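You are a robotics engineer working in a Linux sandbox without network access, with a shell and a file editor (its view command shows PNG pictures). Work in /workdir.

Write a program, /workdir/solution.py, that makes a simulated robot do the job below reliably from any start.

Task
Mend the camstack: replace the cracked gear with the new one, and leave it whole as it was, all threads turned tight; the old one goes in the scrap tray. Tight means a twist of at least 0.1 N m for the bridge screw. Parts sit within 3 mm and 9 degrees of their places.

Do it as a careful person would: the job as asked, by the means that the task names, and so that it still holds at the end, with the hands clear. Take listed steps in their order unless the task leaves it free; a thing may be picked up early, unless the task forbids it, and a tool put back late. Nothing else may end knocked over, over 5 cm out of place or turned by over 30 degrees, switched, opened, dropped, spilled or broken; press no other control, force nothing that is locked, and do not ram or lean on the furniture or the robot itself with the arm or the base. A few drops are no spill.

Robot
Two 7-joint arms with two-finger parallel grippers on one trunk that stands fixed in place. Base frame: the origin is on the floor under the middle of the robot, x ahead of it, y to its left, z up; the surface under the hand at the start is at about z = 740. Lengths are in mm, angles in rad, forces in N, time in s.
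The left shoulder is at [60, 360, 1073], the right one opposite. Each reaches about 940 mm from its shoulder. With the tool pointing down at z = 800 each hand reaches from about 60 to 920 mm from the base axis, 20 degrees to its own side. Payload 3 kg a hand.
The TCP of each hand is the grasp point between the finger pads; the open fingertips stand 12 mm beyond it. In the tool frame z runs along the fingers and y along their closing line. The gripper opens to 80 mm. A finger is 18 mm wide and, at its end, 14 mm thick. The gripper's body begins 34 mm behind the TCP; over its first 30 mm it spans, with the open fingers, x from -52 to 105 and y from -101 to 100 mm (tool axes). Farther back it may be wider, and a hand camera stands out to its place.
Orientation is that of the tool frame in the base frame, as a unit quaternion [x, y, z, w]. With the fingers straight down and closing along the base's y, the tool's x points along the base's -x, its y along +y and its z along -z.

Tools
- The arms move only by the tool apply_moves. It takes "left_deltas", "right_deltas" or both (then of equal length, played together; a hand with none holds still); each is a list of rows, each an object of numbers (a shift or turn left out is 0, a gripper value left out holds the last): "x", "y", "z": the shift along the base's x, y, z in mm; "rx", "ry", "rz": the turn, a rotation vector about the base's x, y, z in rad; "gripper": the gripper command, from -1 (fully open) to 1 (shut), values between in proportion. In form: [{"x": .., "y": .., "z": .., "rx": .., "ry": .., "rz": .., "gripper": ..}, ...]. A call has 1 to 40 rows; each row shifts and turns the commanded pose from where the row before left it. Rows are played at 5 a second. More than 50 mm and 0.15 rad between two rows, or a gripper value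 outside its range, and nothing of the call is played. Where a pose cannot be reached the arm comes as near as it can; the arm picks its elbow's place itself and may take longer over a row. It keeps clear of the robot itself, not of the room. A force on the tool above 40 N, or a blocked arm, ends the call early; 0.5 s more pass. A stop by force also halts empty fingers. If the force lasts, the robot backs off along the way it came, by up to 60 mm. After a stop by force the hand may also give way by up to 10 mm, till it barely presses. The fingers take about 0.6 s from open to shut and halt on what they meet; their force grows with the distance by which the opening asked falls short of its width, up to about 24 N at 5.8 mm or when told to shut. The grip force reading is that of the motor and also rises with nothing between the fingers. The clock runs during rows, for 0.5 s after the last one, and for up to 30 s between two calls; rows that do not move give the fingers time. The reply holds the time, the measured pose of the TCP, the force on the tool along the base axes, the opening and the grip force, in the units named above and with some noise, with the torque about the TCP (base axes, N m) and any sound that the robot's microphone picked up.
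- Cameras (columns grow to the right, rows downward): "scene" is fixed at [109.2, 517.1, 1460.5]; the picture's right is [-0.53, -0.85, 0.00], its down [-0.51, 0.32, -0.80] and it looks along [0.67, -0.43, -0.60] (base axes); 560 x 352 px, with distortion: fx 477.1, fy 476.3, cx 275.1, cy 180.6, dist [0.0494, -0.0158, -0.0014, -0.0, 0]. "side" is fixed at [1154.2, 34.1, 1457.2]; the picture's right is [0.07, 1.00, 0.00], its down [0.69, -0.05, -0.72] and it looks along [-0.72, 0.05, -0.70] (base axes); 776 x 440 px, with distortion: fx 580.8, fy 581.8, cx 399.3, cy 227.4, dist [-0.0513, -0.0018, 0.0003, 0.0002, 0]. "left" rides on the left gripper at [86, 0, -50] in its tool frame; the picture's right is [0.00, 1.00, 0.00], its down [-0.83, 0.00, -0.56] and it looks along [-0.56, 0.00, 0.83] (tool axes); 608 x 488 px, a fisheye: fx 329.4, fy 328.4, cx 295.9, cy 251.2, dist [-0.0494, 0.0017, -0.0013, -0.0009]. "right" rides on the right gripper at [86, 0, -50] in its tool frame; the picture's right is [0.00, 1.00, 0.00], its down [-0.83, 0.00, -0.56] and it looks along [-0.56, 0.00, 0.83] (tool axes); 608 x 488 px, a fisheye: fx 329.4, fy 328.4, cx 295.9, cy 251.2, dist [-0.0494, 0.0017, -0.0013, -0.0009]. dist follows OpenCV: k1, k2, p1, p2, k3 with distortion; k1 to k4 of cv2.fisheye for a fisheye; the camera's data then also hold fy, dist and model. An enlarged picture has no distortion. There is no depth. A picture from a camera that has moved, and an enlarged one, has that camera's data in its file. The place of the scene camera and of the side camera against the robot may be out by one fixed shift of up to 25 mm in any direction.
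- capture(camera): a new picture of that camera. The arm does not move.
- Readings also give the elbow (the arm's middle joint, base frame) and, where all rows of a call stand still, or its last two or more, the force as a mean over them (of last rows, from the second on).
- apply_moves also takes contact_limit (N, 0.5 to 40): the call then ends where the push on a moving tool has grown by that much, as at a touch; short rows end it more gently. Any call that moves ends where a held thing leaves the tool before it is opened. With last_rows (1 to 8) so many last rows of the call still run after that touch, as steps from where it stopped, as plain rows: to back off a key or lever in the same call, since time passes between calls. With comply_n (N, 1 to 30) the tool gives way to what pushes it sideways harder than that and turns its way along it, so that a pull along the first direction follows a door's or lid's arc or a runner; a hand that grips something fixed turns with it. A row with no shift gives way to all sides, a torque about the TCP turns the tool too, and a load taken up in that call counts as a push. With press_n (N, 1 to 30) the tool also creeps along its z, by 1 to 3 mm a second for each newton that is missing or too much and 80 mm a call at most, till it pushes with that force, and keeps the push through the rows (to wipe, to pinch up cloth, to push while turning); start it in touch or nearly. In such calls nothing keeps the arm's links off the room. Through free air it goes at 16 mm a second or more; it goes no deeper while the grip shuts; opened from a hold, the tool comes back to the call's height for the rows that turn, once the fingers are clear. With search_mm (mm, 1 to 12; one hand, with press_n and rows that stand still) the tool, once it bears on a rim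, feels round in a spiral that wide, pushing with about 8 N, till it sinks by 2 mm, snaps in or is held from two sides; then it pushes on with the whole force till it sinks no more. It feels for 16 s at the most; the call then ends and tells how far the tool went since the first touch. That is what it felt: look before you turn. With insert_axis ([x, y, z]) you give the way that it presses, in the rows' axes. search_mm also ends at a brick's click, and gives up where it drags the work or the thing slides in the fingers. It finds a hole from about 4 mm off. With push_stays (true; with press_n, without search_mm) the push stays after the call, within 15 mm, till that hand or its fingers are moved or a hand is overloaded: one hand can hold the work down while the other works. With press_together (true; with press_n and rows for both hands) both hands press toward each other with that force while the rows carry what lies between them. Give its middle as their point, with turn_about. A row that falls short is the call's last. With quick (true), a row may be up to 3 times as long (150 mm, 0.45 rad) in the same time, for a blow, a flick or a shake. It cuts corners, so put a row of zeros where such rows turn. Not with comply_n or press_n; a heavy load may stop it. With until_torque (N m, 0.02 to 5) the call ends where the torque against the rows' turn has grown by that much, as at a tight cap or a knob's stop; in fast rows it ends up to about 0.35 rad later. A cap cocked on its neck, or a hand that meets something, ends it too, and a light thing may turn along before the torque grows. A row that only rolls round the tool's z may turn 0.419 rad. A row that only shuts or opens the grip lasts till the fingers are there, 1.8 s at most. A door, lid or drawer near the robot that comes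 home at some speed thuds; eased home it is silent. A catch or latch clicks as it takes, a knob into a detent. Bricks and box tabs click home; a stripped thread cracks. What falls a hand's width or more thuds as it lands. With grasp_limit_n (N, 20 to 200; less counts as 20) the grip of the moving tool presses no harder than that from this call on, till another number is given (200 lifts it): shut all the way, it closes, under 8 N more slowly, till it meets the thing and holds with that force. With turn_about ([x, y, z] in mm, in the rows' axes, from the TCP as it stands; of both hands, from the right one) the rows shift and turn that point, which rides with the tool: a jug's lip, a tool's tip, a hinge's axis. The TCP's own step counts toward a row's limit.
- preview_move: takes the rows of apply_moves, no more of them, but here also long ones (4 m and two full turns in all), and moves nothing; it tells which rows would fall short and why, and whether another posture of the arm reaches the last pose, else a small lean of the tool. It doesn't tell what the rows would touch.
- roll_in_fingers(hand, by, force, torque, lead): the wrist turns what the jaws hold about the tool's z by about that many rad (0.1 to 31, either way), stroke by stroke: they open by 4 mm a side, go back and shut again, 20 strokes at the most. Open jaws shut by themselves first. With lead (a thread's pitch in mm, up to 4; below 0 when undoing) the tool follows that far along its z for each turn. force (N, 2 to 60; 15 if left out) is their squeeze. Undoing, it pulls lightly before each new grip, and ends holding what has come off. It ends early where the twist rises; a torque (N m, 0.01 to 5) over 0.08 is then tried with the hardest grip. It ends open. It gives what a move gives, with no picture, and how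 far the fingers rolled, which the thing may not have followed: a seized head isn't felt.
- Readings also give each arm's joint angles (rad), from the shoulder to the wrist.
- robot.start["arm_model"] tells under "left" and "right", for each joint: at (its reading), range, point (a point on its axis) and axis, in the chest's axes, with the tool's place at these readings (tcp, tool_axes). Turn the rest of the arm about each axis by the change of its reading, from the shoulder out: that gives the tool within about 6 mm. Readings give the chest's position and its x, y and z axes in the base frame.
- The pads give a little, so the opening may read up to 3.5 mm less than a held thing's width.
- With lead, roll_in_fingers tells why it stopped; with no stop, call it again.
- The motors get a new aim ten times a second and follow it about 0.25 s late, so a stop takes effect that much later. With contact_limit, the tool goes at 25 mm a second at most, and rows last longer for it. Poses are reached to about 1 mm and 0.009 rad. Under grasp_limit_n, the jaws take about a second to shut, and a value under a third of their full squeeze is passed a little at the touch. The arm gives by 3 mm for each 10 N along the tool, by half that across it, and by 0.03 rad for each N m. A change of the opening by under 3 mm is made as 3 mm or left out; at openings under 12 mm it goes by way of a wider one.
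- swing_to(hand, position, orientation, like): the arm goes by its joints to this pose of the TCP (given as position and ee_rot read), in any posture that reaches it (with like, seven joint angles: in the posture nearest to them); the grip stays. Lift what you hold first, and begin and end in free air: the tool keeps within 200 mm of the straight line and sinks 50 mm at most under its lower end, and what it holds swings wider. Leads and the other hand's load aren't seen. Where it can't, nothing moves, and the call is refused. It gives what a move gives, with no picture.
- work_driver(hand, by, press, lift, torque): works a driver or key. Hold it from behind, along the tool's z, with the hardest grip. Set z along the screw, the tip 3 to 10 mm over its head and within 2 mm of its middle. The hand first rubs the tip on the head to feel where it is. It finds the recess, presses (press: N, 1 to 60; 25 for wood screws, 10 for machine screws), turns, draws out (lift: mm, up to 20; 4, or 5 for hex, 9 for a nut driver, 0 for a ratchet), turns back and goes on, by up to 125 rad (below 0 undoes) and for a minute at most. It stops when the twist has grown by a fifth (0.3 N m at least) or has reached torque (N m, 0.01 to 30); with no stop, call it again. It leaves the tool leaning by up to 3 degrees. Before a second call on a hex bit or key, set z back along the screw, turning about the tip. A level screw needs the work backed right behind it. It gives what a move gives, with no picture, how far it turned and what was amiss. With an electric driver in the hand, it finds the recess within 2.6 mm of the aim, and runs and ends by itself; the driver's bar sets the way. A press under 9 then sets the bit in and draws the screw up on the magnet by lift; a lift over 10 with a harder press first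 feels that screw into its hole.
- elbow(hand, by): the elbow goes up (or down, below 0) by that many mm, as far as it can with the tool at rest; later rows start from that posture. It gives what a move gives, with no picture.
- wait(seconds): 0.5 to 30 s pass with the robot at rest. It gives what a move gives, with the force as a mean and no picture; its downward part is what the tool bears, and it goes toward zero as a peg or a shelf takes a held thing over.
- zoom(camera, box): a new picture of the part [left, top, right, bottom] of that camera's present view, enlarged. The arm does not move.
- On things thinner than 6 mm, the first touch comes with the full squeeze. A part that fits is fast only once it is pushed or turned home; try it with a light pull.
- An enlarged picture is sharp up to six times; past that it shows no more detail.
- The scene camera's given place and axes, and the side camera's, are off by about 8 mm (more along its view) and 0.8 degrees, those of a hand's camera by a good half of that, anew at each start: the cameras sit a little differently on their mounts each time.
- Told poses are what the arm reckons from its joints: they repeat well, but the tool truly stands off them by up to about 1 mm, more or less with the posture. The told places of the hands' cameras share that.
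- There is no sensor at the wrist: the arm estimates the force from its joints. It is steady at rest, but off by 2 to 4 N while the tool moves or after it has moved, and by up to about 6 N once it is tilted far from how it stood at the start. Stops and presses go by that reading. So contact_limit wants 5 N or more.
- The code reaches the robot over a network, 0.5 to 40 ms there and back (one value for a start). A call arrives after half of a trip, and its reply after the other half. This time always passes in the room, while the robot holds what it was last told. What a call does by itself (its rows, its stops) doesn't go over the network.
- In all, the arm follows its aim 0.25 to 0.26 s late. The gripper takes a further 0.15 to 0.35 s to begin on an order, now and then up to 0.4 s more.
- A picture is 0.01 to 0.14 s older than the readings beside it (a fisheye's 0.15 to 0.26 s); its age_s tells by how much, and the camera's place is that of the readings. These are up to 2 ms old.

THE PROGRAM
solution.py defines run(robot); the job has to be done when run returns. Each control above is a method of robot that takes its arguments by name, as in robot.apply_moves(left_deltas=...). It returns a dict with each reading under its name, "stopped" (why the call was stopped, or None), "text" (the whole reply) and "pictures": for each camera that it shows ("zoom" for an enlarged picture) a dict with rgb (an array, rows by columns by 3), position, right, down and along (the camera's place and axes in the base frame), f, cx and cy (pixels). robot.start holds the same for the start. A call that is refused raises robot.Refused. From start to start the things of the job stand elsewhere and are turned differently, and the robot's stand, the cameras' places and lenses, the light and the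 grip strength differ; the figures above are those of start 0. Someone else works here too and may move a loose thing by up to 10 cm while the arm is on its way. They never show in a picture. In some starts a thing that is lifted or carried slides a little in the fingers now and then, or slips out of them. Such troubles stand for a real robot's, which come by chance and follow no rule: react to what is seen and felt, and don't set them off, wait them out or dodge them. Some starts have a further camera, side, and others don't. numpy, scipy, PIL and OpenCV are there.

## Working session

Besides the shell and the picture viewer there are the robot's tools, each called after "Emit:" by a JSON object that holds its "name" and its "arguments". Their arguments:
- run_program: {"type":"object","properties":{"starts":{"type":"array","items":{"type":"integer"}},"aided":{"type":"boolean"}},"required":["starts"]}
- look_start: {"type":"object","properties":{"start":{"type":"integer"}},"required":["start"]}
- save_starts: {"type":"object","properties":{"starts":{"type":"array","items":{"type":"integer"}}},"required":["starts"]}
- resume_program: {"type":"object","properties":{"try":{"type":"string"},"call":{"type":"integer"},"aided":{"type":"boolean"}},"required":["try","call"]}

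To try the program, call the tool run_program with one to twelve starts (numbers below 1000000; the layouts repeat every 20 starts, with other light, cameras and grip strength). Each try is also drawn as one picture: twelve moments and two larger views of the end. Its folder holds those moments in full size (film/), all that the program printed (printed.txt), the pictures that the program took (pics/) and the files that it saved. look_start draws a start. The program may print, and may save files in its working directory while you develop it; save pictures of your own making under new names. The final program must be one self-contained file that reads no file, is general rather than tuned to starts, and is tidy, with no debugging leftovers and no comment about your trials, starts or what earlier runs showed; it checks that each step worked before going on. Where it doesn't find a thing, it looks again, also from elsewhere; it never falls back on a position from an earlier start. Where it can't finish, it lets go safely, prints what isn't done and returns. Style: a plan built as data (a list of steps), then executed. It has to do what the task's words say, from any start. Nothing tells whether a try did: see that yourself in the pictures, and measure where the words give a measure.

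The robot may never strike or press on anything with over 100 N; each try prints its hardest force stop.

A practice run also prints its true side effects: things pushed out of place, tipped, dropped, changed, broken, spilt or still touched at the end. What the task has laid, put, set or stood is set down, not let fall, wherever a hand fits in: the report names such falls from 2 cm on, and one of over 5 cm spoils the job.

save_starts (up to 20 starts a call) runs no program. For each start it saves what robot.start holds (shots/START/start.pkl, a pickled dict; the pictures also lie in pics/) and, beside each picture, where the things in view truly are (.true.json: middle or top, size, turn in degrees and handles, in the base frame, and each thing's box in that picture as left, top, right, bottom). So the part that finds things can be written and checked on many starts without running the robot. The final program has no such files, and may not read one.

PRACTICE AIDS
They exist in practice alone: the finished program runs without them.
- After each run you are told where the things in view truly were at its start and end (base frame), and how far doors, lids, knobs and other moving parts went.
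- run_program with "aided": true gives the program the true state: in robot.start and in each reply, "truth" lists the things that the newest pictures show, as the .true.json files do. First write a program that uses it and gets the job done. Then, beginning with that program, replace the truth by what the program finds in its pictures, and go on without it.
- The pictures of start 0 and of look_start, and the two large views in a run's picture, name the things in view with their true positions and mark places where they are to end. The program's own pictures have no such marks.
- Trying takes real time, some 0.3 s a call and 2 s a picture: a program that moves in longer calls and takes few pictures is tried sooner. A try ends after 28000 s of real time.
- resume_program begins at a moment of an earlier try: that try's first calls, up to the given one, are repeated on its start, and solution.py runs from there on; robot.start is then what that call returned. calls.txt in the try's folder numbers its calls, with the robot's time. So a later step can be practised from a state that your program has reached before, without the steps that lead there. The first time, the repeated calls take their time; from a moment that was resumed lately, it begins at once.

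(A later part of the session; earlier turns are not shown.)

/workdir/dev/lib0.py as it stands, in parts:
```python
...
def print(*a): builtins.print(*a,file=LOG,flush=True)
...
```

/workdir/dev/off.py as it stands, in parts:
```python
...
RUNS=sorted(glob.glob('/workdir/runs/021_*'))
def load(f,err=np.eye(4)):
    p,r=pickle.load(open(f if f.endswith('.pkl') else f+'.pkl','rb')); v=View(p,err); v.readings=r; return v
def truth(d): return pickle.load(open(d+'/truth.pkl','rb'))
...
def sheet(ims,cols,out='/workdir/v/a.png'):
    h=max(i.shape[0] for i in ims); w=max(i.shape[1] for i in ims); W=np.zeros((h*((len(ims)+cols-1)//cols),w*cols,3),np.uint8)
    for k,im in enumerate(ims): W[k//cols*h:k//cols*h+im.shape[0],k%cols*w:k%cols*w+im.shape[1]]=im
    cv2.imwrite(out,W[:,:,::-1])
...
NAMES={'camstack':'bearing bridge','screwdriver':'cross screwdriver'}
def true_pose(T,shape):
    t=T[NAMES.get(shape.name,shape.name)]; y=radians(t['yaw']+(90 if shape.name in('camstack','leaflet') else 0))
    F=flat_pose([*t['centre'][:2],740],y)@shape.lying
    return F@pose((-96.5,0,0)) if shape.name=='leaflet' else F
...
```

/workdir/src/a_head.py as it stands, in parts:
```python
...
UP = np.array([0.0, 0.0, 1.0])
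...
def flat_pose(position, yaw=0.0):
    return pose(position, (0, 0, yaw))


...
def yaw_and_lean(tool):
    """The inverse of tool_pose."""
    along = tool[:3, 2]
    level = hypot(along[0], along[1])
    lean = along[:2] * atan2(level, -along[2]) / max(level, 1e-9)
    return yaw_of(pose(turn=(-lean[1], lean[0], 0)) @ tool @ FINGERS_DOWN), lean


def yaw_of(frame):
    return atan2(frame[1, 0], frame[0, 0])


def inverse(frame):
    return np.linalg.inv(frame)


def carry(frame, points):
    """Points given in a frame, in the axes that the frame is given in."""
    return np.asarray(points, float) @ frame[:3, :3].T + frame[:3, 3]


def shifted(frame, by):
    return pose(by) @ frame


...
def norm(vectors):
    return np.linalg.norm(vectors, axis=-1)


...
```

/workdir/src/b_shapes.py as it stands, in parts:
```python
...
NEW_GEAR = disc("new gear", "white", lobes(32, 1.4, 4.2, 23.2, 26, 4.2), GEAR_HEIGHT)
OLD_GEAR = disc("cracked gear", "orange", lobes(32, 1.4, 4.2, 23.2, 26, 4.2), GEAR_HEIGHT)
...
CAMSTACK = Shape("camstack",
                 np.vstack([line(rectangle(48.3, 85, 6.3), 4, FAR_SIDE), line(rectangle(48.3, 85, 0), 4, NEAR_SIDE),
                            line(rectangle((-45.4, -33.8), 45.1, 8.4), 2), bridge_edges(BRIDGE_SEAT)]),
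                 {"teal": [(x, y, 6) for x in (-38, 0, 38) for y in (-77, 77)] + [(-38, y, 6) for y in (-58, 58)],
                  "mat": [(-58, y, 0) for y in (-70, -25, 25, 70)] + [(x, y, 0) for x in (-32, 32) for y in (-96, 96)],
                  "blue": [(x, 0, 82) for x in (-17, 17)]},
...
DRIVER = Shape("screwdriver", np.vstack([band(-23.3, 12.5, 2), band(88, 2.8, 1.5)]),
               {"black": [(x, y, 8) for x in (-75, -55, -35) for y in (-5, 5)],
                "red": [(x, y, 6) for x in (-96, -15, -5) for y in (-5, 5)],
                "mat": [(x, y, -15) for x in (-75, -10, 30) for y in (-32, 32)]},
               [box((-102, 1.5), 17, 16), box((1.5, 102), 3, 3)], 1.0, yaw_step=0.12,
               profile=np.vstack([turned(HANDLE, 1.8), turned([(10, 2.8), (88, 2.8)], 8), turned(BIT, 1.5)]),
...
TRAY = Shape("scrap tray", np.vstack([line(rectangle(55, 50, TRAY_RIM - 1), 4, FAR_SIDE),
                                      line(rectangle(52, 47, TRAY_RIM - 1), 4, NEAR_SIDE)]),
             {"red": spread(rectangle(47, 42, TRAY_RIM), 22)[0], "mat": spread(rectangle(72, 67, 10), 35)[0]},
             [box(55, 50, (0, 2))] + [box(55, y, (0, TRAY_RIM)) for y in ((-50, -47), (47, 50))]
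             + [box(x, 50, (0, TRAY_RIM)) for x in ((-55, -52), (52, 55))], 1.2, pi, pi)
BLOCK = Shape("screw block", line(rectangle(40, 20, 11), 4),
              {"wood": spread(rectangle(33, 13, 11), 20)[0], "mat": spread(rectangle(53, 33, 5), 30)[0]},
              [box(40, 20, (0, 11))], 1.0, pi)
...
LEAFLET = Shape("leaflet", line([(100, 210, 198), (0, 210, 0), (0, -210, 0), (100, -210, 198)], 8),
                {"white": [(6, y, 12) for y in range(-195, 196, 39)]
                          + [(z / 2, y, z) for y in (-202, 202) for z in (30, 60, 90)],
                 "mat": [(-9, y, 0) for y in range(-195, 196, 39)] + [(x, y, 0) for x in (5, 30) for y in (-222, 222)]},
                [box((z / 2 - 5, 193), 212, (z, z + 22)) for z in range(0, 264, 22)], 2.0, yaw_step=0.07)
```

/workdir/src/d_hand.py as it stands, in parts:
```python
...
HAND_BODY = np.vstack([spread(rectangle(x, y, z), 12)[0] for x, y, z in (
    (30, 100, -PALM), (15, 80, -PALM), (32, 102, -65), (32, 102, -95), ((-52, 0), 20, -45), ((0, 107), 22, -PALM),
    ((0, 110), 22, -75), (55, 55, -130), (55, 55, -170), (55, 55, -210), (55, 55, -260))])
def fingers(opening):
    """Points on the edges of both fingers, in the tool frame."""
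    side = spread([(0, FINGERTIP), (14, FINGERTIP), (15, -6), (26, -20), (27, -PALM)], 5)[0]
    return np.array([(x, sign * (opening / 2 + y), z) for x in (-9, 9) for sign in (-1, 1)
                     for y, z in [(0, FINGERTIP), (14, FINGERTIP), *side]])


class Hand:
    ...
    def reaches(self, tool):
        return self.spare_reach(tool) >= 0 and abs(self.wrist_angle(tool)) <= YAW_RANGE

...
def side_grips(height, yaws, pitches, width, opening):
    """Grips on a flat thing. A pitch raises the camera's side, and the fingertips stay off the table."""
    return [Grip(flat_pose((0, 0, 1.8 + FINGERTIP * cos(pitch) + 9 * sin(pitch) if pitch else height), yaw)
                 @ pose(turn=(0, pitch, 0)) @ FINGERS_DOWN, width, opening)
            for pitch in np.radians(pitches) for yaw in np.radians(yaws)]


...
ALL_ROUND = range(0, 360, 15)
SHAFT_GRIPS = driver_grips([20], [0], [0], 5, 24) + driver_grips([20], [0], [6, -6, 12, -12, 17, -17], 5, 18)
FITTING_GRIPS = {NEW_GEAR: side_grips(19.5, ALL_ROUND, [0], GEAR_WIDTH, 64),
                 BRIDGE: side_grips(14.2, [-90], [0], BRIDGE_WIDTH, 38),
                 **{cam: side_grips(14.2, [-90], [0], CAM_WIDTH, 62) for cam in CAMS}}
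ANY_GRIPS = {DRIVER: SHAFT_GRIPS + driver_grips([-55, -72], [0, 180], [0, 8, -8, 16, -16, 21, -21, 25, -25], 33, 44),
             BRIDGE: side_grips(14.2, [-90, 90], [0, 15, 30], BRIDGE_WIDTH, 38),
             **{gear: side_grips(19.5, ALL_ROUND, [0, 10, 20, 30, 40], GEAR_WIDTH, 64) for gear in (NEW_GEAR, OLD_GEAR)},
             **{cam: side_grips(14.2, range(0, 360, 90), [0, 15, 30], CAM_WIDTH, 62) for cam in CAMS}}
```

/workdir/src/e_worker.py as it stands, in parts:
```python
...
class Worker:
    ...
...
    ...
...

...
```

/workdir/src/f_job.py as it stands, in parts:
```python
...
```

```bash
        self.places = {}      # where the things lie that no hand holds
        self.strayed = set()  # those that may no longer be there

    # ----- room

    def clearance(self, points, ignoring=()):
        """The distance from the points to the nearest thing."""
        gaps = [99.0]
        for shape, place in self.places.items():
            if shape not in ignoring:
                local = carry(inverse(place), points)
                gaps += [norm(local - np.clip(local, low, high)).min() for low, high in shape.solids]
        return min(gaps)

    def merit(self, hand, tool, opening, ignoring):
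        """How good a pose is for taking or leaving a thing; None if the hand cannot go there."""
        if not hand.reaches(tool):
            return None
        hull = np.vstack([HAND_BODY, fingers(opening)])
        swept = np.vstack([carry(tool, hull - UP * back) for back in (0, 20, 40, 65, HOVER)])
        room = min(self.clearance(swept, ignoring), carry(tool, HAND_BODY)[:, 2].min() - self.table)
        if room < 2.5:
            return None
        return min(room, 12) - 25 * norm(yaw_and_lean(tool)[1]) - abs(hand.wrist_angle(tool))

    def best_target(self, hand, held, opening, targets, ignoring):
        """Of poses for a held thing, the one at which the hand has most room, or None."""
        rated = [(self.merit(hand, target @ inverse(held), opening, ignoring), target) for target in targets]
        return max((pair for pair in rated if pair[0] is not None), key=lambda pair: pair[0], default=(0, None))[1]

    def best_grip(self, shape, hands, grips, targets=None):
        """The best hand and grip for a lying thing that also serve at one of the targets, or None."""
        rated = [(self.merit(hand, self.places[shape] @ grip.tool, grip.opening, [shape]), hand, grip)
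                 for hand in hands for grip in grips]
        rated = [(merit - 20 * bool(hand.load), hand, grip) for merit, hand, grip in rated if merit is not None]
        for _, hand, grip in sorted(rated, key=lambda choice: -choice[0]):
            if not targets or self.best_target(hand, inverse(grip.tool), grip.width + 6, targets, [shape]) is not None:
                return hand, grip
        return None

    # ----- moving about

    def go(self, hand, goal, **how):
        arrived = hand.move(goal, **how)
        self.check_load(hand)
        if not arrived:
            raise Failed(f"the {hand.name} hand did not get to its aim ({hand.readings['stopped'] or 'out of reach'})")

    def check_load(self, hand):
        if hand.load and hand.width < 0.6 * hand.grip.width:
            shape, hand.load = hand.load, None
            self.places[shape] = hand.tool @ hand.held
            self.strayed.add(shape)
            raise Failed(f"the {shape.name} has left the fingers")

    def travel(self, hand, goal, opening=None, alone=True):
        """Go up, across and down to goal, after the other hand has made way."""
        if alone:
            self.park(self.right if hand is self.left else self.left)
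        hull, start = hand.hull, hand.tool
        height = self.table + CARRY - min((hull @ tool[2, :3]).min() for tool in hand.path(start, goal))
        first, last = [at_height(tool, max(tool[2, 3], height)) for tool in (start, goal)]
        for detour in (0, 70, 140):
            route = [first, shifted(first, (-detour, 0, 0)), shifted(last, (-detour, 0, 0)), last]
            poses = [tool for a, b in zip(route, route[1:]) for tool in hand.path(a, b)[1:-1]]
            if not poses or self.clearance(np.vstack([carry(tool, hull) for tool in poses])) > 8:
                break
        route = [start, *route, goal]
        for before, tool in zip(route, route[1:]):
            if not np.allclose(before, tool):
                self.go(hand, tool, opening=opening)

    def park(self, hand):
        position = np.array([480, 400 * hand.side, 1060])
        if norm(hand.tool[:3, 3] - position) > 30:
            self.travel(hand, tool_pose(position, hand.easy_yaw(position)), alone=False)

    # ----- looking

    def on_table(self, shape, place):
        return flat_pose((*place[:2, 3], self.table), yaw_of(place)) @ shape.lying

    def inspect(self, hand, shape, guess, reach, swing, axes=np.eye(3)[:2], freedom=FLAT):
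        """The thing's pose near guess, from an enlarged picture, or None if it is not there."""
        view = hand.zoom(carry(guess, shape.corners), reach)
        place = refine([view], shape, search(view, shape, guess, reach, swing, axes), freedom)[0]
        return place if support(view, shape, place) > SEEN else None

    def spot(self, hand, view, shape):
        """Search a whole picture for a thing that lies on the table; tells whether it was found."""
        spots = grid(*WORK_AREA, self.table)
        mat = np.nanmedian(sample(logarithm(view.rgb), view.project(spots[10:80, 40:160]), np.nan), axis=(0, 1))
        last_yaw = yaw_of(self.places[shape]) if shape in self.places else 0.0
        sweep = 0.5 if shape in (LEAFLET, CAMSTACK) else shape.period / 2
        count = int(sweep / shape.yaw_step)
        for score, guess in candidates(view, mat, shape, spots, last_yaw + np.arange(-count, count + 1) * shape.yaw_step):
            if score > 0.4:
                place = self.inspect(hand, shape, guess, 12 + 8 * shape.grain, min(shape.yaw_step, shape.period / 2))
                if place is not None:
                    self.places[shape] = self.on_table(shape, place)
                    self.strayed.discard(shape)
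                    return True
        return False

    def survey(self, shapes):
        """Look for things from one lookout after another; returns those that were not found."""
        for name, position, yaw in LOOKOUTS:
            if shapes:
                hand = getattr(self, name)
                self.travel(hand, tool_pose(position, radians(yaw)), None if hand.load else 80)
                view = hand.capture()
                shapes = [shape for shape in shapes if not self.spot(hand, view, shape)]
        return shapes

    def find(self, *shapes):
        missing = self.survey(shapes)
        if missing:
            raise Failed(f"the {missing[0].name} is nowhere to be seen")

    def look_again(self, hand, shape):
        """Measure a thing from close by, and give up the present aim if it has been moved."""
        before = self.places[shape]
        place = self.inspect(hand, shape, before, 6 + 6 * shape.grain, 0.2)
        if place is None:
            self.strayed.add(shape)
            raise Failed(f"the {shape.name} is not where it was")
        self.places[shape] = at_height(place, before[2, 3])

    def look_in_hand(self, hand):
        """Measure how the load sits in the fingers; tells whether it could be seen."""
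        tool = hand.tool
        freedom = (3, 3, 3, 0, 0.05, 0.05) if hand.load is DRIVER else (5, 5, 2, 0.03, 0.03, 0.2)
        place = self.inspect(hand, hand.load, tool @ hand.held, 6, 0.12, tool[:3, ::2].T, freedom, IN_HAND)
        if place is not None:
            hand.held = inverse(tool) @ place
        return place is not None

    # ----- taking and putting

    def pick(self, hand, shape, grip):
        if hand.load:
            self.set_aside(hand)
        back = pose((0, 0, -HOVER))
        self.travel(hand, self.places[shape] @ grip.tool @ back, grip.opening)
        self.look_again(hand, shape)
        tool = self.places[shape] @ grip.tool
        self.go(hand, tool @ pose((0, 0, -60)))
        hand.move(tool, touch=8)
        if norm((hand.tool - tool)[:3, 3]) < 3:
            hand.open_to(0)
        if abs(hand.width - grip.width) > 3:
            hand.open_to(grip.opening)
            self.go(hand, hand.tool @ back)
            raise Failed(f"the fingers did not get hold of the {shape.name}")
        hand.load, hand.grip = shape, grip
        hand.held = inverse(hand.tool) @ self.places.pop(shape)

    def let_go(self, hand):
        """Open the fingers a little and draw them back."""
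        self.places[hand.load] = hand.tool @ hand.held
        hand.load = None
        hand.open_to(hand.width + 7)
        self.go(hand, hand.tool @ pose((0, 0, -HOVER)), step=25)

    def put(self, hand, target):
        """Set the load down at target, or on whatever bears it within 10 mm of that."""
        shape = hand.load
        self.travel(hand, shifted(target @ inverse(hand.held), UP * 40))
        self.look_in_hand(hand)
        tool = target @ inverse(hand.held)
        hand.move(shifted(tool, UP * -6), step=4, touch=6)
        self.check_load(hand)
        if hand.tool[2, 3] > tool[2, 3] + 10:
            self.go(hand, shifted(tool, UP * 60))
            self.strayed.update(thing for thing, place in self.places.items() if self.is_loose(thing))
            raise Failed(f"something is in the way of the {shape.name}")
        self.let_go(hand)
        self.places[shape] = target

    def is_loose(self, shape):
        return shape is not CAMSTACK and self.places[shape][2, 3] < self.table + 20

    def set_aside(self, hand, near=None):
        """Put the load on the free spot of the table that is nearest to near."""
        shape = hand.load
        if near is None:
            near = (640, -300) if shape is DRIVER else self.places[CAMSTACK][:2, 3] + (-160, 130 * hand.side)
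        yaw = yaw_of(hand.tool @ hand.held) if hand.tool[2, 2] < -0.6 and shape is not DRIVER else pi / 2
        spots = grid(*WORK_AREA, self.table)[8::4, ::4].reshape(-1, 3)
        for spot in spots[np.argsort(norm(spots[:, :2] - near))]:
            target = flat_pose(spot, yaw) @ shape.lying
            footprint = carry(target, np.vstack([shape.corners, shape.edges[:, :3]]))
            if self.clearance(footprint) > 36 and \
                    self.best_target(hand, hand.held, hand.grip.opening, [target], ()) is not None:
                return self.put(hand, target)
        raise Failed(f"there is no room for the {shape.name}")

    def holder(self, shape):
        return next((hand for hand in self.hands if hand.load is shape), None)

    def bring_within_reach(self, shape, hands, grips, targets=None):
        """A hand and grip for the thing; if none serves, it is first moved to where both hands reach."""
        if self.strayed:
            self.find(*self.strayed)
        if not self.best_grip(shape, hands, grips, targets):
            choice = self.best_grip(shape, self.hands, ANY_GRIPS[shape])
            if not choice:
                raise Failed(f"no hand can get at the {shape.name}")
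            self.pick(choice[0], shape, choice[1])
            self.set_aside(choice[0], None if shape is DRIVER else (540, 20))
        choice = self.best_grip(shape, hands, grips, targets)
        if not choice:
            raise Failed(f"the {shape.name} cannot be taken as it has to be")
        return choice

    def fetch(self, shape, hand, grips):
        """See to it that the hand holds the thing with one of these grips."""
        holder = self.holder(shape)
        if holder is hand and hand.grip in grips:
            return
        if holder:
            self.set_aside(holder)
        self.pick(hand, shape, self.bring_within_reach(shape, [hand], grips)[1])

    def deliver(self, shape, targets):
        """Put the thing down at the first of these groups of poses that a hand can serve."""
        everywhere = [target for group in targets for target in group]
        hand = self.holder(shape)
        if hand and self.best_target(hand, hand.held, hand.width + 7, everywhere, ()) is None:
            self.set_aside(hand)
        if not self.holder(shape):
            hand, grip = self.bring_within_reach(shape, self.hands, ANY_GRIPS[shape], everywhere)
            self.pick(hand, shape, grip)
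        for group in targets:
            target = self.best_target(hand, hand.held, hand.width + 7, group, ())
            if target is not None:
                return self.put(hand, target)
        raise Failed(f"the {shape.name} cannot be put in its place")


E
python3 - <<'E'
s=open('/workdir/src/e_worker.py').read()
s=s.replace("axes=np.eye(3)[:2], freedom=FLAT):","axes=np.eye(3)[:2], freedom=FLAT, least=SEEN):").replace("place) > SEEN else","place) > least else")
s=s.replace("SEEN = 0.6         # this much of an outline has to show\n","SEEN = 0.6         # this much of an outline has to show,\nIN_HAND = 0.45     # or this much where fingers or the shaft hide some of it\n")
open('/workdir/src/e_worker.py','w').write(s)
s=open('/workdir/src/a_head.py').read()
s=s.replace("from math import","from itertools import product\nfrom math import")
open('/workdir/src/a_head.py','w').write(s)
E
cat > src/f_job.py <<'E'
# ---------------------------------------------------------------- the job

# The height of each part's underside on the camstack.
SEATS = {BRIDGE: BRIDGE_SEAT, OLD_GEAR: GEAR_SEAT, NEW_GEAR: GEAR_SEAT,
         **{cam: GEAR_SEAT + GEAR_HEIGHT + CAM_HEIGHT * level for level, cam in enumerate(reversed(CAMS))}}
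TAKE_OFF_GRIPS = {**{shape: FITTING_GRIPS[shape][0] for shape in (BRIDGE, *CAMS)},
                  CAMS[-1]: grip_from_behind(15.5, CAM_WIDTH), OLD_GEAR: grip_from_behind(12.5, GEAR_WIDTH)}
SCREWS = {"left screw": SCREW_Y, "right screw": -SCREW_Y}
PITCH = 1.0
FINGERTIPS = (0, 0, FINGERTIP)

# From these the camera is calibrated: the TCP's place from the camstack's foot, and the wrist's turn.
CALIBRATION_VIEWS = {"left": [((-15, 60, 215), 80), ((-50, -10, 170), 0), ((-15, 70, 200), 0), ((-40, 40, 190), -80)],
                     "right": [((-30, -90, 240), -50), ((-70, -20, 190), 10), ((-30, -60, 220), 80)]}
HANDOVER = tool_pose((560, -20, 950), radians(200), pi / 2 * heading(radians(20)))


class Job(Worker):
    """The steps of the job. After a failure each can be run again."""

    def __init__(self, robot):
        super().__init__(robot)
        self.driver_home = None

    def on_camstack(self, x, y, z):
        return carry(self.places[CAMSTACK], (x, y, z))

    def seat(self, shape):
        return shifted(self.places[CAMSTACK], UP * SEATS[shape])

    def feel(self, point, probe):
        """Lower a point of the left tool onto the work near point; returns how much higher it touches."""
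        hand = self.left
        self.travel(hand, hand.aimed(point + UP * 14, probe), None if hand.load else 0)
        if hand.move(shifted(hand.tool, UP * -22), step=1.5, touch=6):
            raise Failed("nothing was felt where the camstack should be")
        height = carry(hand.tool, probe)[2] - point[2]
        self.go(hand, shifted(hand.tool, UP * 8))
        return height

    # ----- getting to know the workplace

    def calibrate(self, name):
        """Measure how a hand's camera sits on its mount; the left one also fixes the camstack's pose."""
        hand, views = getattr(self, name), []
        hand.camera_error = np.eye(4)
        for offset, turn in CALIBRATION_VIEWS[name]:
            self.travel(hand, hand.aimed(self.places[CAMSTACK][:3, 3] + offset, turn=radians(turn)), 80)
            views.append(hand.zoom(carry(self.places[CAMSTACK], CAMSTACK.corners[:8]), 35))
        place, error = calibration(views, self.places[CAMSTACK], FLAT if hand is self.left else (1, 1, 0, 0, 0, 0.001))
        if min(support(view.moved(error), CAMSTACK, place) for view in views) < SEEN:
            raise Failed(f"the {name} camera's pictures of the camstack do not agree")
        if hand is self.left:
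            self.places[CAMSTACK] = place
            self.table += self.feel(self.on_camstack(0, SCREW_Y / 2, BRIDGE_TOP), FINGERTIPS)
            self.places[CAMSTACK], error = calibration(views, at_height(place, self.table), FLAT)
        hand.camera_error = error

    def find_the_rest(self):
        missing = self.survey([LEAFLET, BLOCK, NEW_GEAR, TRAY, DRIVER])
        self.find(*[shape for shape in missing if shape not in (LEAFLET, BLOCK)])

    def lay_out_new_gear(self):
        if self.holder(NEW_GEAR):
            self.set_aside(self.holder(NEW_GEAR), (540, 20))
        self.bring_within_reach(NEW_GEAR, [self.left], FITTING_GRIPS[NEW_GEAR])

    # ----- the screwdriver

    def pick(self, hand, shape, grip):
        super().pick(hand, shape, grip)
        if shape is DRIVER and self.driver_home is None:
            self.driver_home = self.on_table(DRIVER, hand.tool @ hand.held)

    def hanging_driver(self):
        """The pose in which the screwdriver goes from hand to hand: tip down in the right one."""
        place = HANDOVER @ self.right.held
        return pose(place[:3, 3], np.cross(place[:3, 0], -UP)) @ pose(-place[:3, 3]) @ place

    def take_driver(self):
        """The right hand holds the screwdriver up by its shaft, and the left takes it from behind."""
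        left, right = self.hands
        if left.load is DRIVER:
            return
        if left.load:
            self.set_aside(left)
        self.fetch(DRIVER, right, SHAFT_GRIPS)
        self.travel(right, HANDOVER)
        self.look_in_hand(right)
        self.go(right, self.hanging_driver() @ inverse(right.held))
        place = right.tool @ right.held
        point, across = carry(place, (PALM - DRIVER_END, 0, 0)), atan2(place[1, 1], place[0, 1]) - pi / 2
        tool = left.aimed(point, turn=wrap(across - left.easy_yaw(point), pi))
        self.travel(left, shifted(tool, UP * 65), 54, alone=False)
        self.go(left, shifted(tool, UP * 55))
        left.move(shifted(tool, UP * -8), step=4, touch=6)
        self.check_load(right)
        if abs(left.tool[2, 3] - point[2]) < 9:
            left.open_to(0)
        if abs(left.width - 33) > 3:
            left.open_to(54)
            self.go(left, shifted(tool, UP * 65))
            raise Failed("the left hand did not get hold of the screwdriver")
        left.load, left.held = DRIVER, inverse(left.tool) @ at_height(place, left.tool[2, 3] + PALM - DRIVER_END)
        left.grip, right.load = Grip(inverse(left.held), left.width, 54), None
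        right.open_to(30)
        self.go(right, right.tool @ pose((0, 0, -80)))

    def give_driver_back(self):
        """The right hand takes the screwdriver by its shaft again and keeps it."""
        left, right = self.hands
        if left.load is not DRIVER:
            return
        place = self.hanging_driver()
        self.travel(left, place @ inverse(left.held))
        self.look_in_hand(left)
        self.go(left, place @ inverse(left.held))
        tool = place @ inverse(right.held)
        back = tool @ pose((0, 0, -80))
        self.travel(right, back, 30, alone=False)
        if right.move(tool, touch=8):
            right.open_to(0)
        if abs(right.width - right.grip.width) > 2:
            right.open_to(30)
            self.go(right, back)
            self.check_load(left)
            raise Failed("the right hand did not get hold of the screwdriver")
        right.load, left.load = DRIVER, None
        left.open_to(54)
        self.go(left, shifted(left.tool, UP * 65))

    def aim_driver(self, screw):
        """Set the tip over the screw, after measuring the one against the other in the same view."""
        hand, beside = self.left, self.on_camstack(0, SCREWS[screw] / 2, BRIDGE_TOP)
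        self.travel(hand, hand.aimed(beside + UP * 30, carry(hand.held, (DRIVER_END, 0, 0))))
        self.look_in_hand(hand)
        hand.held = hand.held @ pose((self.feel(beside, carry(hand.held, (DRIVER_END, 0, 0))), 0, 0))
        tool = hand.tool
        place = self.inspect(hand, DRIVER_TIP, tool @ hand.held, 8, 0, tool[:3, :2].T, (0, 3, 3, 0, 0, 0), IN_HAND)
        bridge = self.inspect(hand, BRIDGE, self.seat(BRIDGE), 3, 0.02, least=IN_HAND)
        if place is None or bridge is None:
            raise Failed("the tip or the bridge could not be made out")
        tip = carry(inverse(tool) @ place, (DRIVER_END, 0, 0))
        head = carry(bridge, (0, SCREWS[screw], BRIDGE_HEIGHT + HEAD_HEIGHT))
        self.go(hand, hand.aimed(beside + UP * 14, tip))
        self.go(hand, hand.aimed(head + UP * 10, tip))
        self.go(hand, hand.aimed(head + UP * 6, tip))

    def drive(self, screw, by, torque):
        """Turn a screw with the screwdriver; returns the reply."""
        self.take_driver()
        self.aim_driver(screw)
        reply = self.left.call("work_driver", hand="left", by=by, press=10, lift=4, torque=torque)
        self.go(self.left, shifted(self.left.tool, UP * 30))
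        return reply

    def loosen(self, screw):
        reply = self.drive(screw, -3, 1.0)
        if reply["stopped"]:
            raise Failed(f"the {screw} was not loosened ({reply['stopped']})")

    def tighten(self, screw):
        reply = self.drive(screw, 9, 0.3)
        if "twist" not in (reply["stopped"] or ""):
            raise Failed(f"the {screw} is not tight yet ({reply['stopped'] or 'it still turns'})")

    def put_driver_home(self):
        """Lay the screwdriver where it was, or a little nearer if that is beyond the reach."""
        self.give_driver_back()
        home = self.driver_home
        nearer = self.right.bearing(home[:3, 3]) + pi
        self.deliver(DRIVER, [[home]] + [[shifted(home, (*distance * heading(nearer + turn), 0))
                                          for turn in (0, -0.6, 0.6, -1.2, 1.2)] for distance in (14, 28)])

    # ----- the screws between the fingers

    def screw_height(self, screw):
        """How far the screw stands above its seat, as the fingertips feel it."""
        return self.feel(self.on_camstack(0, SCREWS[screw], BRIDGE_TOP + HEAD_HEIGHT), FINGERTIPS)

    def roll_screw(self, screw, height, **how):
        """Take the head with the fingertips and roll it; returns why that stopped."""
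        hand = self.left
        tool = hand.aimed(self.on_camstack(0, SCREWS[screw], BRIDGE_TOP + max(height - 0.5, 0) + 0.9), FINGERTIPS)
        self.go(hand, shifted(tool, UP * 8), opening=20)
        hand.move(tool, step=2, touch=6)
        stopped = hand.call("roll_in_fingers", hand="left", **how)["stopped"] or ""
        if "come off" in stopped:
            hand.move(shifted(hand.tool, UP * -8), step=1, touch=5)
        hand.open_to(20)
        self.go(hand, shifted(hand.tool, UP * 15))
        return stopped

    def unscrew(self, screw):
        """Turn a loosened screw out of its thread and leave it standing in the bridge."""
        self.give_driver_back()
        before = -PITCH
        for _ in range(4):
            height = self.screw_height(screw)
            if height < before + PITCH / 2 and height < 3:
                self.loosen(screw)
                break
            if "come off" in self.roll_screw(screw, height, by=-31, force=25, lead=-PITCH):
                return
            before = height
        raise Failed(f"the {screw} has not come out")

    def run_in(self, screw):
        """Turn a screw down till less than a turn is left."""
        for _ in range(4):
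            height = self.screw_height(screw)
            if height < PITCH:
                return
            self.roll_screw(screw, height, by=min(31, 2 * pi * height / PITCH + 3), force=15, lead=PITCH, torque=0.05)
        raise Failed(f"the {screw} does not go in")

    # ----- the parts on the shaft

    def take_off(self, shape):
        hand = self.left
        if shape not in self.places and hand.load is not shape:
            self.places[shape] = self.seat(shape)
        if shape in self.strayed:
            self.find(shape)
        if hand.load is not shape and not self.is_loose(shape):
            self.pick(hand, shape, TAKE_OFF_GRIPS[shape])
            self.go(hand, shifted(hand.tool, UP * (BRIDGE_TOP + 12 - SEATS[shape])), step=6)
        if hand.load is shape:
            self.set_aside(hand)

    def put_on(self, shape):
        """Lower a part over the shaft as far as the palm allows, and let it slide onto its seat."""
        hand = self.left
        self.fetch(shape, hand, FITTING_GRIPS[shape])
        seats = [self.seat(shape) @ flat_pose((0, 0, 0), turn * pi / 2) for turn in range(4 if shape is NEW_GEAR else 1)]
        seat = min(seats, key=lambda place: abs(wrap(yaw_and_lean(place @ inverse(hand.held))[0] + pi / 2)))
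        above = at_height(seat, self.table + BRIDGE_TOP + 9)
        self.travel(hand, above @ inverse(hand.held))
        if not self.look_in_hand(hand):
            self.set_aside(hand)
            raise Failed(f"the {shape.name} could not be made out in the fingers")
        self.go(hand, above @ inverse(hand.held))
        tool = seat @ inverse(hand.held)
        lowest = max(tool[2, 3] - 1, self.table + BRIDGE_TOP - PALM + 1.5)
        hand.move(at_height(hand.tool, lowest), step=3, touch=6)
        if hand.tool[2, 3] > lowest + 3:
            hand.play([{}] * 10, press_n=8, search_mm=3)
            hand.move(at_height(hand.tool, lowest), step=3, touch=6)
        self.check_load(hand)
        if hand.tool[2, 3] > lowest + 3:
            self.go(hand, above @ inverse(hand.held), step=10)
            self.set_aside(hand)
            raise Failed(f"the {shape.name} does not go onto the shaft")
        self.let_go(hand)
        place = self.inspect(hand, shape, seat, 4, 0.1, least=IN_HAND)
        if place is None or norm((place - seat)[:3, 3]) > 2.5:
            raise Failed(f"the {shape.name} is not on its seat")
        self.places[shape] = seat

    def scrap_old_gear(self):
        self.find(TRAY)
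        floor = shifted(self.places[TRAY], UP * TRAY_FLOOR)
        self.deliver(OLD_GEAR, [[floor @ flat_pose((0, 0, 0), yaw) for yaw in np.radians(ALL_ROUND)]])

    # ----- the end

    def check_screws(self):
        for screw in SCREWS:
            if self.screw_height(screw) > 0.7:
                raise Failed(f"the {screw} stands above its seat")

    def clear_hands(self):
        for hand in self.hands:
            self.park(hand)


PLAN = [
    ("find the camstack", Job.find, CAMSTACK),
    ("calibrate the left camera", Job.calibrate, "left"),
    ("calibrate the right camera", Job.calibrate, "right"),
    ("find the other things", Job.find_the_rest),
    ("lay out the new gear", Job.lay_out_new_gear),
    *[(f"loosen the {screw}", Job.loosen, screw) for screw in SCREWS],
    *[(f"unscrew the {screw}", Job.unscrew, screw) for screw in SCREWS],
    *[(f"take off the {part.name}", Job.take_off, part) for part in (BRIDGE, *CAMS, OLD_GEAR)],
    *[(f"put on the {part.name}", Job.put_on, part) for part in (NEW_GEAR, *reversed(CAMS), BRIDGE)],
    *[(f"run in the {screw}", Job.run_in, screw) for screw in SCREWS],
    *[(f"tighten the {screw}", Job.tighten, screw) for screw in SCREWS],
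    ("put the screwdriver back", Job.put_driver_home),
    ("put the cracked gear in the scrap tray", Job.scrap_old_gear),
    ("check that the screws are down", Job.check_screws),
    ("move the hands clear", Job.clear_hands),
]
TRIES = 4


def attempt(robot, job, text, action, *arguments):
    """Run one step, again after each failure; tells whether it was done."""
    for _ in range(TRIES):
        try:
            action(job, *arguments)
            return True
        except (Failed, robot.Refused) as trouble:
            print(f"{text}: {trouble}")
    return False


def run(robot):
    job = Job(robot)
    for number, step in enumerate(PLAN):
        if not attempt(robot, job, *step):
            print("Not done: " + "; ".join(text for text, *_ in PLAN[number:]))
            return
    print("The camstack is mended.")
E
cat > dev/dbg.py <<'E'


# ================================================================ DEV ONLY
import builtins,pickle,os,traceback
np.set_printoptions(precision=2,suppress=True,linewidth=220)
LOG=open('log.txt','w'); DBG=dict(n=0,T={},job=None,calls=0)
def log(*a): builtins.print(*a,file=LOG,flush=True)
TN={'camstack':'bearing bridge','screwdriver':'cross screwdriver','bridge':'bearing bridge','blue cam':'blue wave cam','green cam':'green blind hem cam','yellow cam':'yellow scallop cam','red cam':'red zigzag cam'}
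def pp(F): return '(%.1f %.1f %.1f y%.1f)'%(*F[:3,3],np.degrees(yaw_of(F)))
def tp(F):
    y,l=yaw_and_lean(F); return '(%.1f %.1f %.1f y%.1f l%.1f)'%(*F[:3,3],np.degrees(y),np.degrees(norm(l)))
def tr(name):
    t=[t for t in DBG['T'] if t['name']==TN.get(name,name)]
    return ' '.join('T%s y%.0f t%s'%(x['centre'],x['yaw'],x['tilt']) for x in t)
_call=Hand.call
def call(s,control,**k):
    r=_call(s,control,**k); DBG['calls']+=1
    if 'truth' in r and control in('zoom','capture'): DBG['T']=r['truth']
    if control in('work_driver','roll_in_fingers') or 'search_mm' in k:
        log('  #%d'%DBG['calls'],control,{a:b for a,b in k.items() if 'deltas' not in a},'t',r['time_s'],tp(s.tool),'w',s.width,'|',r['stopped'],'|',[l for l in r['text'].split('\n') if not l.startswith(('time_s','left_','right_','chest','left joints','right joints','stopped'))])
    return r
Hand.call=call
_move=Hand.move
def move(s,goal,**k):
    ok=_move(s,goal,**k); st=s.readings['stopped']
    log('      #%d'%DBG['calls'],s.name[0],'mv',tp(goal),'err',(s.tool-goal)[:3,3].round(1),'%.1f'%np.degrees(norm(turn_between(goal,s.tool))),'w',s.width,'F',s.readings[s.name+'_ft_force'],('touch' if 'changed by as much' in st else 'STOP '+st[:110]) if st else '' if ok else 'SHORT')
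    return ok
Hand.move=move
def wrapview(name):
    f=getattr(Hand,name)
    def g(s,*a):
        v=f(s,*a); DBG['n']+=1; DBG['v']=v
        p={k:x for k,x in v.picture.items() if k!='rgb'}; p['jpg']=cv2.imencode('.jpg',v.rgb,[1,96])[1]
        pickle.dump(dict(picture=p,error=s.camera_error,tool=s.tool,truth=DBG['T'],hand=s.name),open('v%03d.pkl'%DBG['n'],'wb')); return v
    setattr(Hand,name,g)
wrapview('zoom'); wrapview('capture')
_support=support
def support(view,shape,place):
    DBG['last']=(_support(view,shape,place),place); return DBG['last'][0]
_inspect=Worker.inspect
def inspect(s,hand,shape,guess,*a,**k):
    p=_inspect(s,hand,shape,guess,*a,**k); q,pl=DBG['last']; d=inverse(hand.tool)
    log('    v%03d'%DBG['n'],hand.name[0],'inspect',shape.name,'%.2f'%q,'OK' if p is not None else 'NO',pp(pl),'moved',(pl-guess)[:3,3].round(1),np.degrees(turn_between(guess,pl)).round(1),tr(shape.name),*(['in tool',(d@pl)[:3,3].round(1)] if hand.load is shape else []))
    pickle.dump(dict(shape=shape.name,guess=guess,place=pl,a=a,k=k),open('i%03d.pkl'%DBG['n'],'wb'))
    return p
Worker.inspect=inspect
_calibration=calibration
def calibration(views,guess,freedom):
    p,e=_calibration(views,guess,freedom)
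    log('    calibration',pp(p),e[:3,3],np.degrees(turn_between(np.eye(4),e)),[round(_support(v.moved(e),CAMSTACK,p),2) for v in views],tr('camstack')); return p,e
_feel=Job.feel
def feel(s,*a):
    h=_feel(s,*a); log('    feel %.2f'%h); return h
Job.feel=feel
_pick=Worker.pick
def pick(s,hand,shape,grip):
    log('   pick',hand.name,shape.name,tp(s.places[shape]@grip.tool)); _pick(s,hand,shape,grip); log('   picked w',hand.width)
Worker.pick=pick
SHAPES={x.name:x for x in (*CAMS,NEW_GEAR,OLD_GEAR,CAMSTACK,BRIDGE,DRIVER,TRAY,BLOCK,LEAFLET)}
def state(job):
    return dict(table=job.table,places={k.name:v for k,v in job.places.items()},strayed=[k.name for k in job.strayed],extra={k:v for k,v in vars(job).items() if k not in('left','right','hands','table','places','strayed')},
        hands=[dict(error=h.camera_error,load=h.load and h.load.name,grip=h.grip and vars(h.grip),held=h.held,mount=h.mount,lens={k:v for k,v in h.lens.items() if k!='rgb'},size=h.lens['rgb'].shape) for h in job.hands])
_attempt=attempt
def attempt(robot,job,text,action,*a):
    n=[p[0] for p in PLAN].index(text) if text in [p[0] for p in PLAN] else -1
    log('== step',n,text,'t',job.left.readings['time_s'],'call',DBG['calls']); DBG['job']=job
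    pickle.dump(state(job),open('state%02d.pkl'%n,'wb'))
    def act(job,*a):
        try: action(job,*a)
        except Exception as e:
            log('!! FAILED',text,':',e,'t',job.left.readings['time_s'])
            if not isinstance(e,Failed): log(traceback.format_exc())
            raise
    return _attempt(robot,job,text,act,*a)
E
cat > dev/mk.sh <<'E'
#!/bin/bash
# mk.sh [clean | extra.py ...] : build solution.py
cd /workdir
if [ "$1" = clean ]; then cat src/*.py > solution.py; else cat src/*.py dev/dbg.py "$@" > solution.py; fi
python3 -m pyflakes solution.py 2>/dev/null | head; python3 -c "
import os; os.chdir('/tmp'); exec(open('/workdir/solution.py').read())"
E
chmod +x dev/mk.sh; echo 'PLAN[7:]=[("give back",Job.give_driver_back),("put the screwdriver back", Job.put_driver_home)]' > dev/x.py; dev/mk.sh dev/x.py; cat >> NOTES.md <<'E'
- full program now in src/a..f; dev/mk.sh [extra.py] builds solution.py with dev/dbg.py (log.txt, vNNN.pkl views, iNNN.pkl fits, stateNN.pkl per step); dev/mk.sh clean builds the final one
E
```

```text
(no output)
```

```bash
cd /workdir; cat > dev/t3.py <<'E'
exec(open('/workdir/dev/off.py').read())
import json,time
class R: start=pickle.load(open('/workdir/shots/0/start.pkl','rb'))
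full={int(d.split('start')[-1])%20:truth(d) for d in RUNS}
def tp(F):
    y,l=yaw_and_lean(F); return '(%.0f %.0f %.0f y%.0f l%.0f)'%(*F[:3,3],np.degrees(y),np.degrees(norm(l)))
for n in range(20):
    T={}
    for f in sorted(glob.glob(f'/workdir/shots/{n}/pics/*.true.json')):
        d=json.load(open(f))
        for t in (d if isinstance(d,list) else d.get('things',d)): T.setdefault(t['name'],t)
    T.update(full.get(n,{}))
    j=Job(R); t0=time.time()
    for s in (CAMSTACK,NEW_GEAR,DRIVER,TRAY,LEAFLET,BLOCK):
        if NAMES.get(s.name,s.name) in T: j.places[s]=true_pose(T,s)
    def sh(s,c): return '-' if not c else c[0].name[0]+tp(j.places[s]@c[1].tool)+'m%.0f'%j.merit(c[0],j.places[s]@c[1].tool,c[1].opening,[s])
    g=j.best_grip(NEW_GEAR,[j.left],FITTING_GRIPS[NEW_GEAR]); o=f'L{n:<2d}'+('lf ' if LEAFLET in j.places else '   ')+'gear '+sh(NEW_GEAR,g)
    if not g: o+=' relay '+sh(NEW_GEAR,j.best_grip(NEW_GEAR,j.hands,ANY_GRIPS[NEW_GEAR]))
    j.places.pop(NEW_GEAR)
    g=j.best_grip(DRIVER,[j.right],SHAFT_GRIPS); o+=' | drv '+sh(DRIVER,g)
    if not g: o+=' relay '+sh(DRIVER,j.best_grip(DRIVER,j.hands,ANY_GRIPS[DRIVER]))
    j.places[OLD_GEAR]=flat_pose(j.places[CAMSTACK][:3,3]+(-160,200,0))
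    tg=[shifted(j.places[TRAY],UP*4)@flat_pose((0,0,0),y) for y in np.radians(ALL_ROUND)]
    g=j.best_grip(OLD_GEAR,j.hands,ANY_GRIPS[OLD_GEAR],tg); o+=' | scrap '+sh(OLD_GEAR,g)
    if g:
        t=j.best_target(g[0],inverse(g[1].tool),57,tg,()); o+=' -> '+tp(t@g[1].tool)+'m%.0f'%j.merit(g[0],t@g[1].tool,57,())
    print(o,'%.0fs'%(time.time()-t0))
E
python3 dev/t3.py
```

```text
L0 lf gear l(717 -88 760 y-86 l0)m12 | drv r(822 -119 756 y104 l7)m8 | scrap l(520 300 760 y-45 l0)m12 -> (545 -176 764 y-98 l0)m9 1s
L1 lf gear l(620 -98 760 y-96 l0)m12 | drv - relay r(815 -231 757 y83 l4)m10 | scrap r(570 200 760 y90 l0)m12 -> (681 -322 764 y62 l0)m9 1s
L2    gear l(631 -13 760 y-10 l0)m11 | drv r(784 -210 754 y120 l4)m9 | scrap r(570 250 760 y90 l0)m12 -> (627 -205 764 y60 l0)m9 1s
L3 lf gear - relay r(747 -124 760 y67 l0)m12 | drv r(726 -279 754 y65 l4)m10 | scrap l(520 250 760 y-60 l0)m12 -> (554 -123 764 y-86 l0)m9 1s
L4 lf gear l(677 -72 760 y-61 l0)m12 | drv r(693 -208 754 y114 l4)m9 | scrap l(520 300 760 y-45 l0)m12 -> (545 -189 764 y-127 l0)m9 0s
L5    gear l(584 -47 760 y-76 l0)m12 | drv r(805 -127 754 y87 l4)m10 | scrap l(520 300 755 y-45 l10)m8 -> (673 -171 759 y166 l10)m-2 0s
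L6 lf gear - relay r(758 -129 760 y-2 l0)m11 | drv r(774 -277 754 y90 l4)m10 | scrap r(520 200 760 y90 l0)m12 -> (616 -214 764 y58 l0)m9 1s
L7    gear - relay r(731 -91 760 y83 l0)m12 | drv r(755 -224 754 y57 l4)m10 | scrap l(520 250 760 y-60 l0)m12 -> (598 -211 764 y-126 l0)m9 0s
L8 lf gear l(614 110 760 y-73 l0)m12 | drv - relay r(904 -205 768 y96 l25)m-0 | scrap l(620 300 757 y-45 l30)m-1 -> (794 -102 761 y159 l30)m-13 0s
L9    gear l(604 -88 760 y-77 l0)m12 | drv r(836 -225 754 y79 l4)m10 | scrap r(570 250 760 y90 l0)m12 -> (611 -230 764 y62 l0)m9 1s
L10lf gear - relay r(816 -107 755 y123 l10)m7 | drv - relay r(891 -292 764 y86 l16)m4 | scrap l(620 250 756 y-60 l20)m3 -> (701 -169 760 y-170 l20)m-7 1s
L11lf gear - relay l(822 5 757 y-162 l30)m-3 | drv r(770 -131 754 y53 l4)m10 | scrap l(520 300 760 y-45 l0)m12 -> (577 -69 764 y-90 l0)m9 1s
L12   gear l(537 26 760 y-75 l0)m12 | drv r(747 -194 754 y95 l4)m10 | scrap l(570 250 760 y-60 l0)m12 -> (634 -139 764 y-111 l0)m9 0s
L13lf gear - relay l(835 86 756 y-152 l20)m-6 | drv r(794 -144 754 y81 l4)m10 | scrap l(570 250 760 y-60 l0)m12 -> (646 -129 764 y-77 l0)m9 1s
L14lf gear l(785 225 760 y21 l0)m10 | drv r(749 -197 754 y87 l4)m10 | scrap l(570 300 760 y-45 l0)m12 -> (593 -115 764 y-51 l0)m9 0s
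L15lf gear - relay - | drv r(760 -85 754 y90 l4)m10 | scrap l(570 300 760 y-45 l0)m12 -> (598 2 764 y-95 l0)m9 0s
L16lf gear - relay r(799 10 757 y152 l30)m-3 | drv - relay r(833 -226 759 y77 l4)m10 | scrap l(520 300 755 y-45 l10)m8 -> (686 -144 759 y-154 l10)m-2 0s
L17lf gear l(596 0 760 y-5 l0)m11 | drv r(821 -165 756 y64 l7)m9 | scrap l(520 300 760 y-45 l0)m12 -> (621 -144 764 y-75 l0)m9 0s
L18   gear - relay r(789 -43 760 y131 l0)m11 | drv r(789 -190 754 y86 l4)m10 | scrap l(520 200 760 y-60 l0)m12 -> (571 -204 764 y-135 l0)m8 0s
L19lf gear - relay r(741 -92 760 y60 l0)m12 | drv r(715 -224 754 y76 l4)m10 | scrap l(520 300 760 y-45 l0)m12 -> (528 13 764 y-83 l0)m9 1s
```

```bash
cd /workdir; cat > dev/t4.py <<'E'
exec(open('/workdir/dev/off.py').read())
class R: start=pickle.load(open('/workdir/shots/0/start.pkl','rb'))
for n in (15,13,11,16):
    T=truth(f'/workdir/runs/021_start{n}'); j=Job(R)
    for s in (CAMSTACK,NEW_GEAR,DRIVER,TRAY,LEAFLET,BLOCK):
        if NAMES.get(s.name,s.name) in T: j.places[s]=true_pose(T,s)
    print(n,j.places[LEAFLET][:2,3],np.degrees(yaw_of(j.places[LEAFLET])),'gear in leaflet frame',carry(inverse(j.places[LEAFLET]),j.places[NEW_GEAR][:3,3]))
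    rows=[]
    for h in j.hands:
      for g in side_grips(19.5,range(0,360,10),[0,10,15,20,25,30,35,40,45,50],50,64):
        tool=j.places[NEW_GEAR]@g.tool
        if not h.reaches(tool): continue
        hull=np.vstack([HAND_BODY,fingers(64)]); out={}
        for s in (CAMSTACK,LEAFLET,DRIVER):
            loc=np.stack([carry(inverse(j.places[s])@tool,hull-UP*b) for b in (0,20,40,65,90)])
            d=np.min([norm(loc-np.clip(loc,lo,hi)) for lo,hi in s.solids],0); k=np.unravel_index(d.argmin(),d.shape); out[s.name[:3]]=(round(d.min(),1),int(k[0]),hull[k[1]].round().tolist())
        y,l=yaw_and_lean(tool); rows.append((min(v[0] for v in out.values()),h.name,round(np.degrees(y)),round(np.degrees(norm(l))),out))
    for r in sorted(rows,key=lambda r:-r[0])[:4]: print('  ',str(r).replace('np.float64',''))
E
python3 dev/t4.py; python3 - <<'E'
exec(open('/workdir/dev/off.py').read())
a=cv2.imread('/workdir/start0/pics/000_side.png')[:,:,::-1]
ims=[cv2.resize(cv2.imread(f)[:,:,::-1],(800,500)) for f in sorted(glob.glob('/workdir/runs/022_start11/film/*'))[3:7]]
sheet(ims,2)
E
```

```text
15 [895.51  18.68] -1.0 gear in leaflet frame [-53.35  47.39   0.  ]
   ((4.8), 'left', -170, 25, {'cam': ((8.2), 3, [-52.0, -14.0, -45.0]), 'lea': ((4.8), 0, [107.0, 10.0, -34.0]), 'scr': ((52.3), 0, [-49.0, 20.0, -45.0])})
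   ((4.3), 'left', -180, 25, {'cam': ((4.9), 2, [-52.0, -14.0, -45.0]), 'lea': ((4.3), 0, [103.0, -22.0, -34.0]), 'scr': ((45.0), 0, [-30.0, 100.0, -34.0])})
   ((3.5), 'left', 150, 25, {'cam': ((5.3), 3, [-30.0, 75.0, -34.0]), 'lea': ((3.5), 0, [103.0, -22.0, -34.0]), 'scr': ((25.9), 0, [-30.0, 100.0, -34.0])})
   ((3.0), 'left', 160, 25, {'cam': ((5.6), 2, [-49.0, 20.0, -45.0]), 'lea': ((3.0), 0, [103.0, -22.0, -34.0]), 'scr': ((25.8), 0, [-30.0, 100.0, -34.0])})
13 [902.74  82.27] 4.0 gear in leaflet frame [-67.31   8.45   0.  ]
   ((4.4), 'left', -147, 20, {'cam': ((4.4), 0, [-32.0, -72.0, -95.0]), 'lea': ((6.9), 0, [107.0, 22.0, -34.0]), 'scr': ((70.2), 0, [-30.0, 100.0, -34.0])})
   ((3.7), 'left', -167, 20, {'cam': ((3.7), 2, [-52.0, -2.0, -45.0]), 'lea': ((4.0), 0, [107.0, 22.0, -34.0]), 'scr': ((53.1), 0, [-30.0, 100.0, -34.0])})
   ((3.0), 'left', 173, 20, {'cam': ((3.0), 2, [-49.0, 20.0, -45.0]), 'lea': ((5.3), 0, [107.0, -14.0, -34.0]), 'scr': ((63.2), 0, [-18.0, 100.0, -34.0])})
   ((2.8), 'left', -157, 20, {'cam': ((2.8), 2, [-52.0, -14.0, -45.0]), 'lea': ((4.1), 0, [107.0, 22.0, -34.0]), 'scr': ((58.2), 0, [-30.0, 100.0, -34.0])})
11 [883.5 104. ] 0.0 gear in leaflet frame [-61.5 -99.    0. ]
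   ((18.2), 'left', 153, 30, {'cam': ((21.4), 0, [-55.0, 34.0, -130.0]), 'lea': ((18.2), 0, [103.0, -22.0, -34.0]), 'scr': ((21.8), 0, [9.0, 46.0, 12.0])})
   ((17.5), 'left', -177, 30, {'cam': ((19.4), 0, [-55.0, -49.0, -130.0]), 'lea': ((17.5), 0, [107.0, 22.0, -34.0]), 'scr': ((19.8), 0, [-30.0, 100.0, -34.0])})
   ((17.5), 'right', -177, 30, {'cam': ((19.4), 0, [-55.0, -49.0, -130.0]), 'lea': ((17.5), 0, [107.0, 22.0, -34.0]), 'scr': ((19.8), 0, [-30.0, 100.0, -34.0])})
   ((17.4), 'left', 173, 30, {'cam': ((23.3), 0, [-55.0, -49.0, -130.0]), 'lea': ((17.4), 0, [107.0, -14.0, -34.0]), 'scr': ((23.8), 0, [-9.0, 46.0, 12.0])})
16 [862.51 199.68] -1.0 gear in leaflet frame [ -60.19 -190.76    0.  ]
   ((11.0), 'left', 147, 30, {'cam': ((11.0), 0, [-55.0, 34.0, -130.0]), 'lea': ((17.5), 0, [24.0, -100.0, -34.0]), 'scr': ((82.1), 0, [9.0, 32.0, 12.0])})
   ((11.0), 'left', 157, 30, {'cam': ((11.0), 0, [-55.0, 10.0, -130.0]), 'lea': ((16.5), 0, [103.0, -22.0, -34.0]), 'scr': ((76.3), 0, [9.0, 34.0, 12.0])})
   ((11.0), 'left', 167, 30, {'cam': ((11.0), 0, [-55.0, -1.0, -130.0]), 'lea': ((16.4), 0, [107.0, -14.0, -34.0]), 'scr': ((69.2), 0, [9.0, 46.0, 12.0])})
   ((11.0), 'left', 177, 30, {'cam': ((11.0), 0, [-55.0, -25.0, -130.0]), 'lea': ((17.0), 0, [107.0, -14.0, -34.0]), 'scr': ((61.6), 0, [9.0, 46.0, 12.0])})
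```

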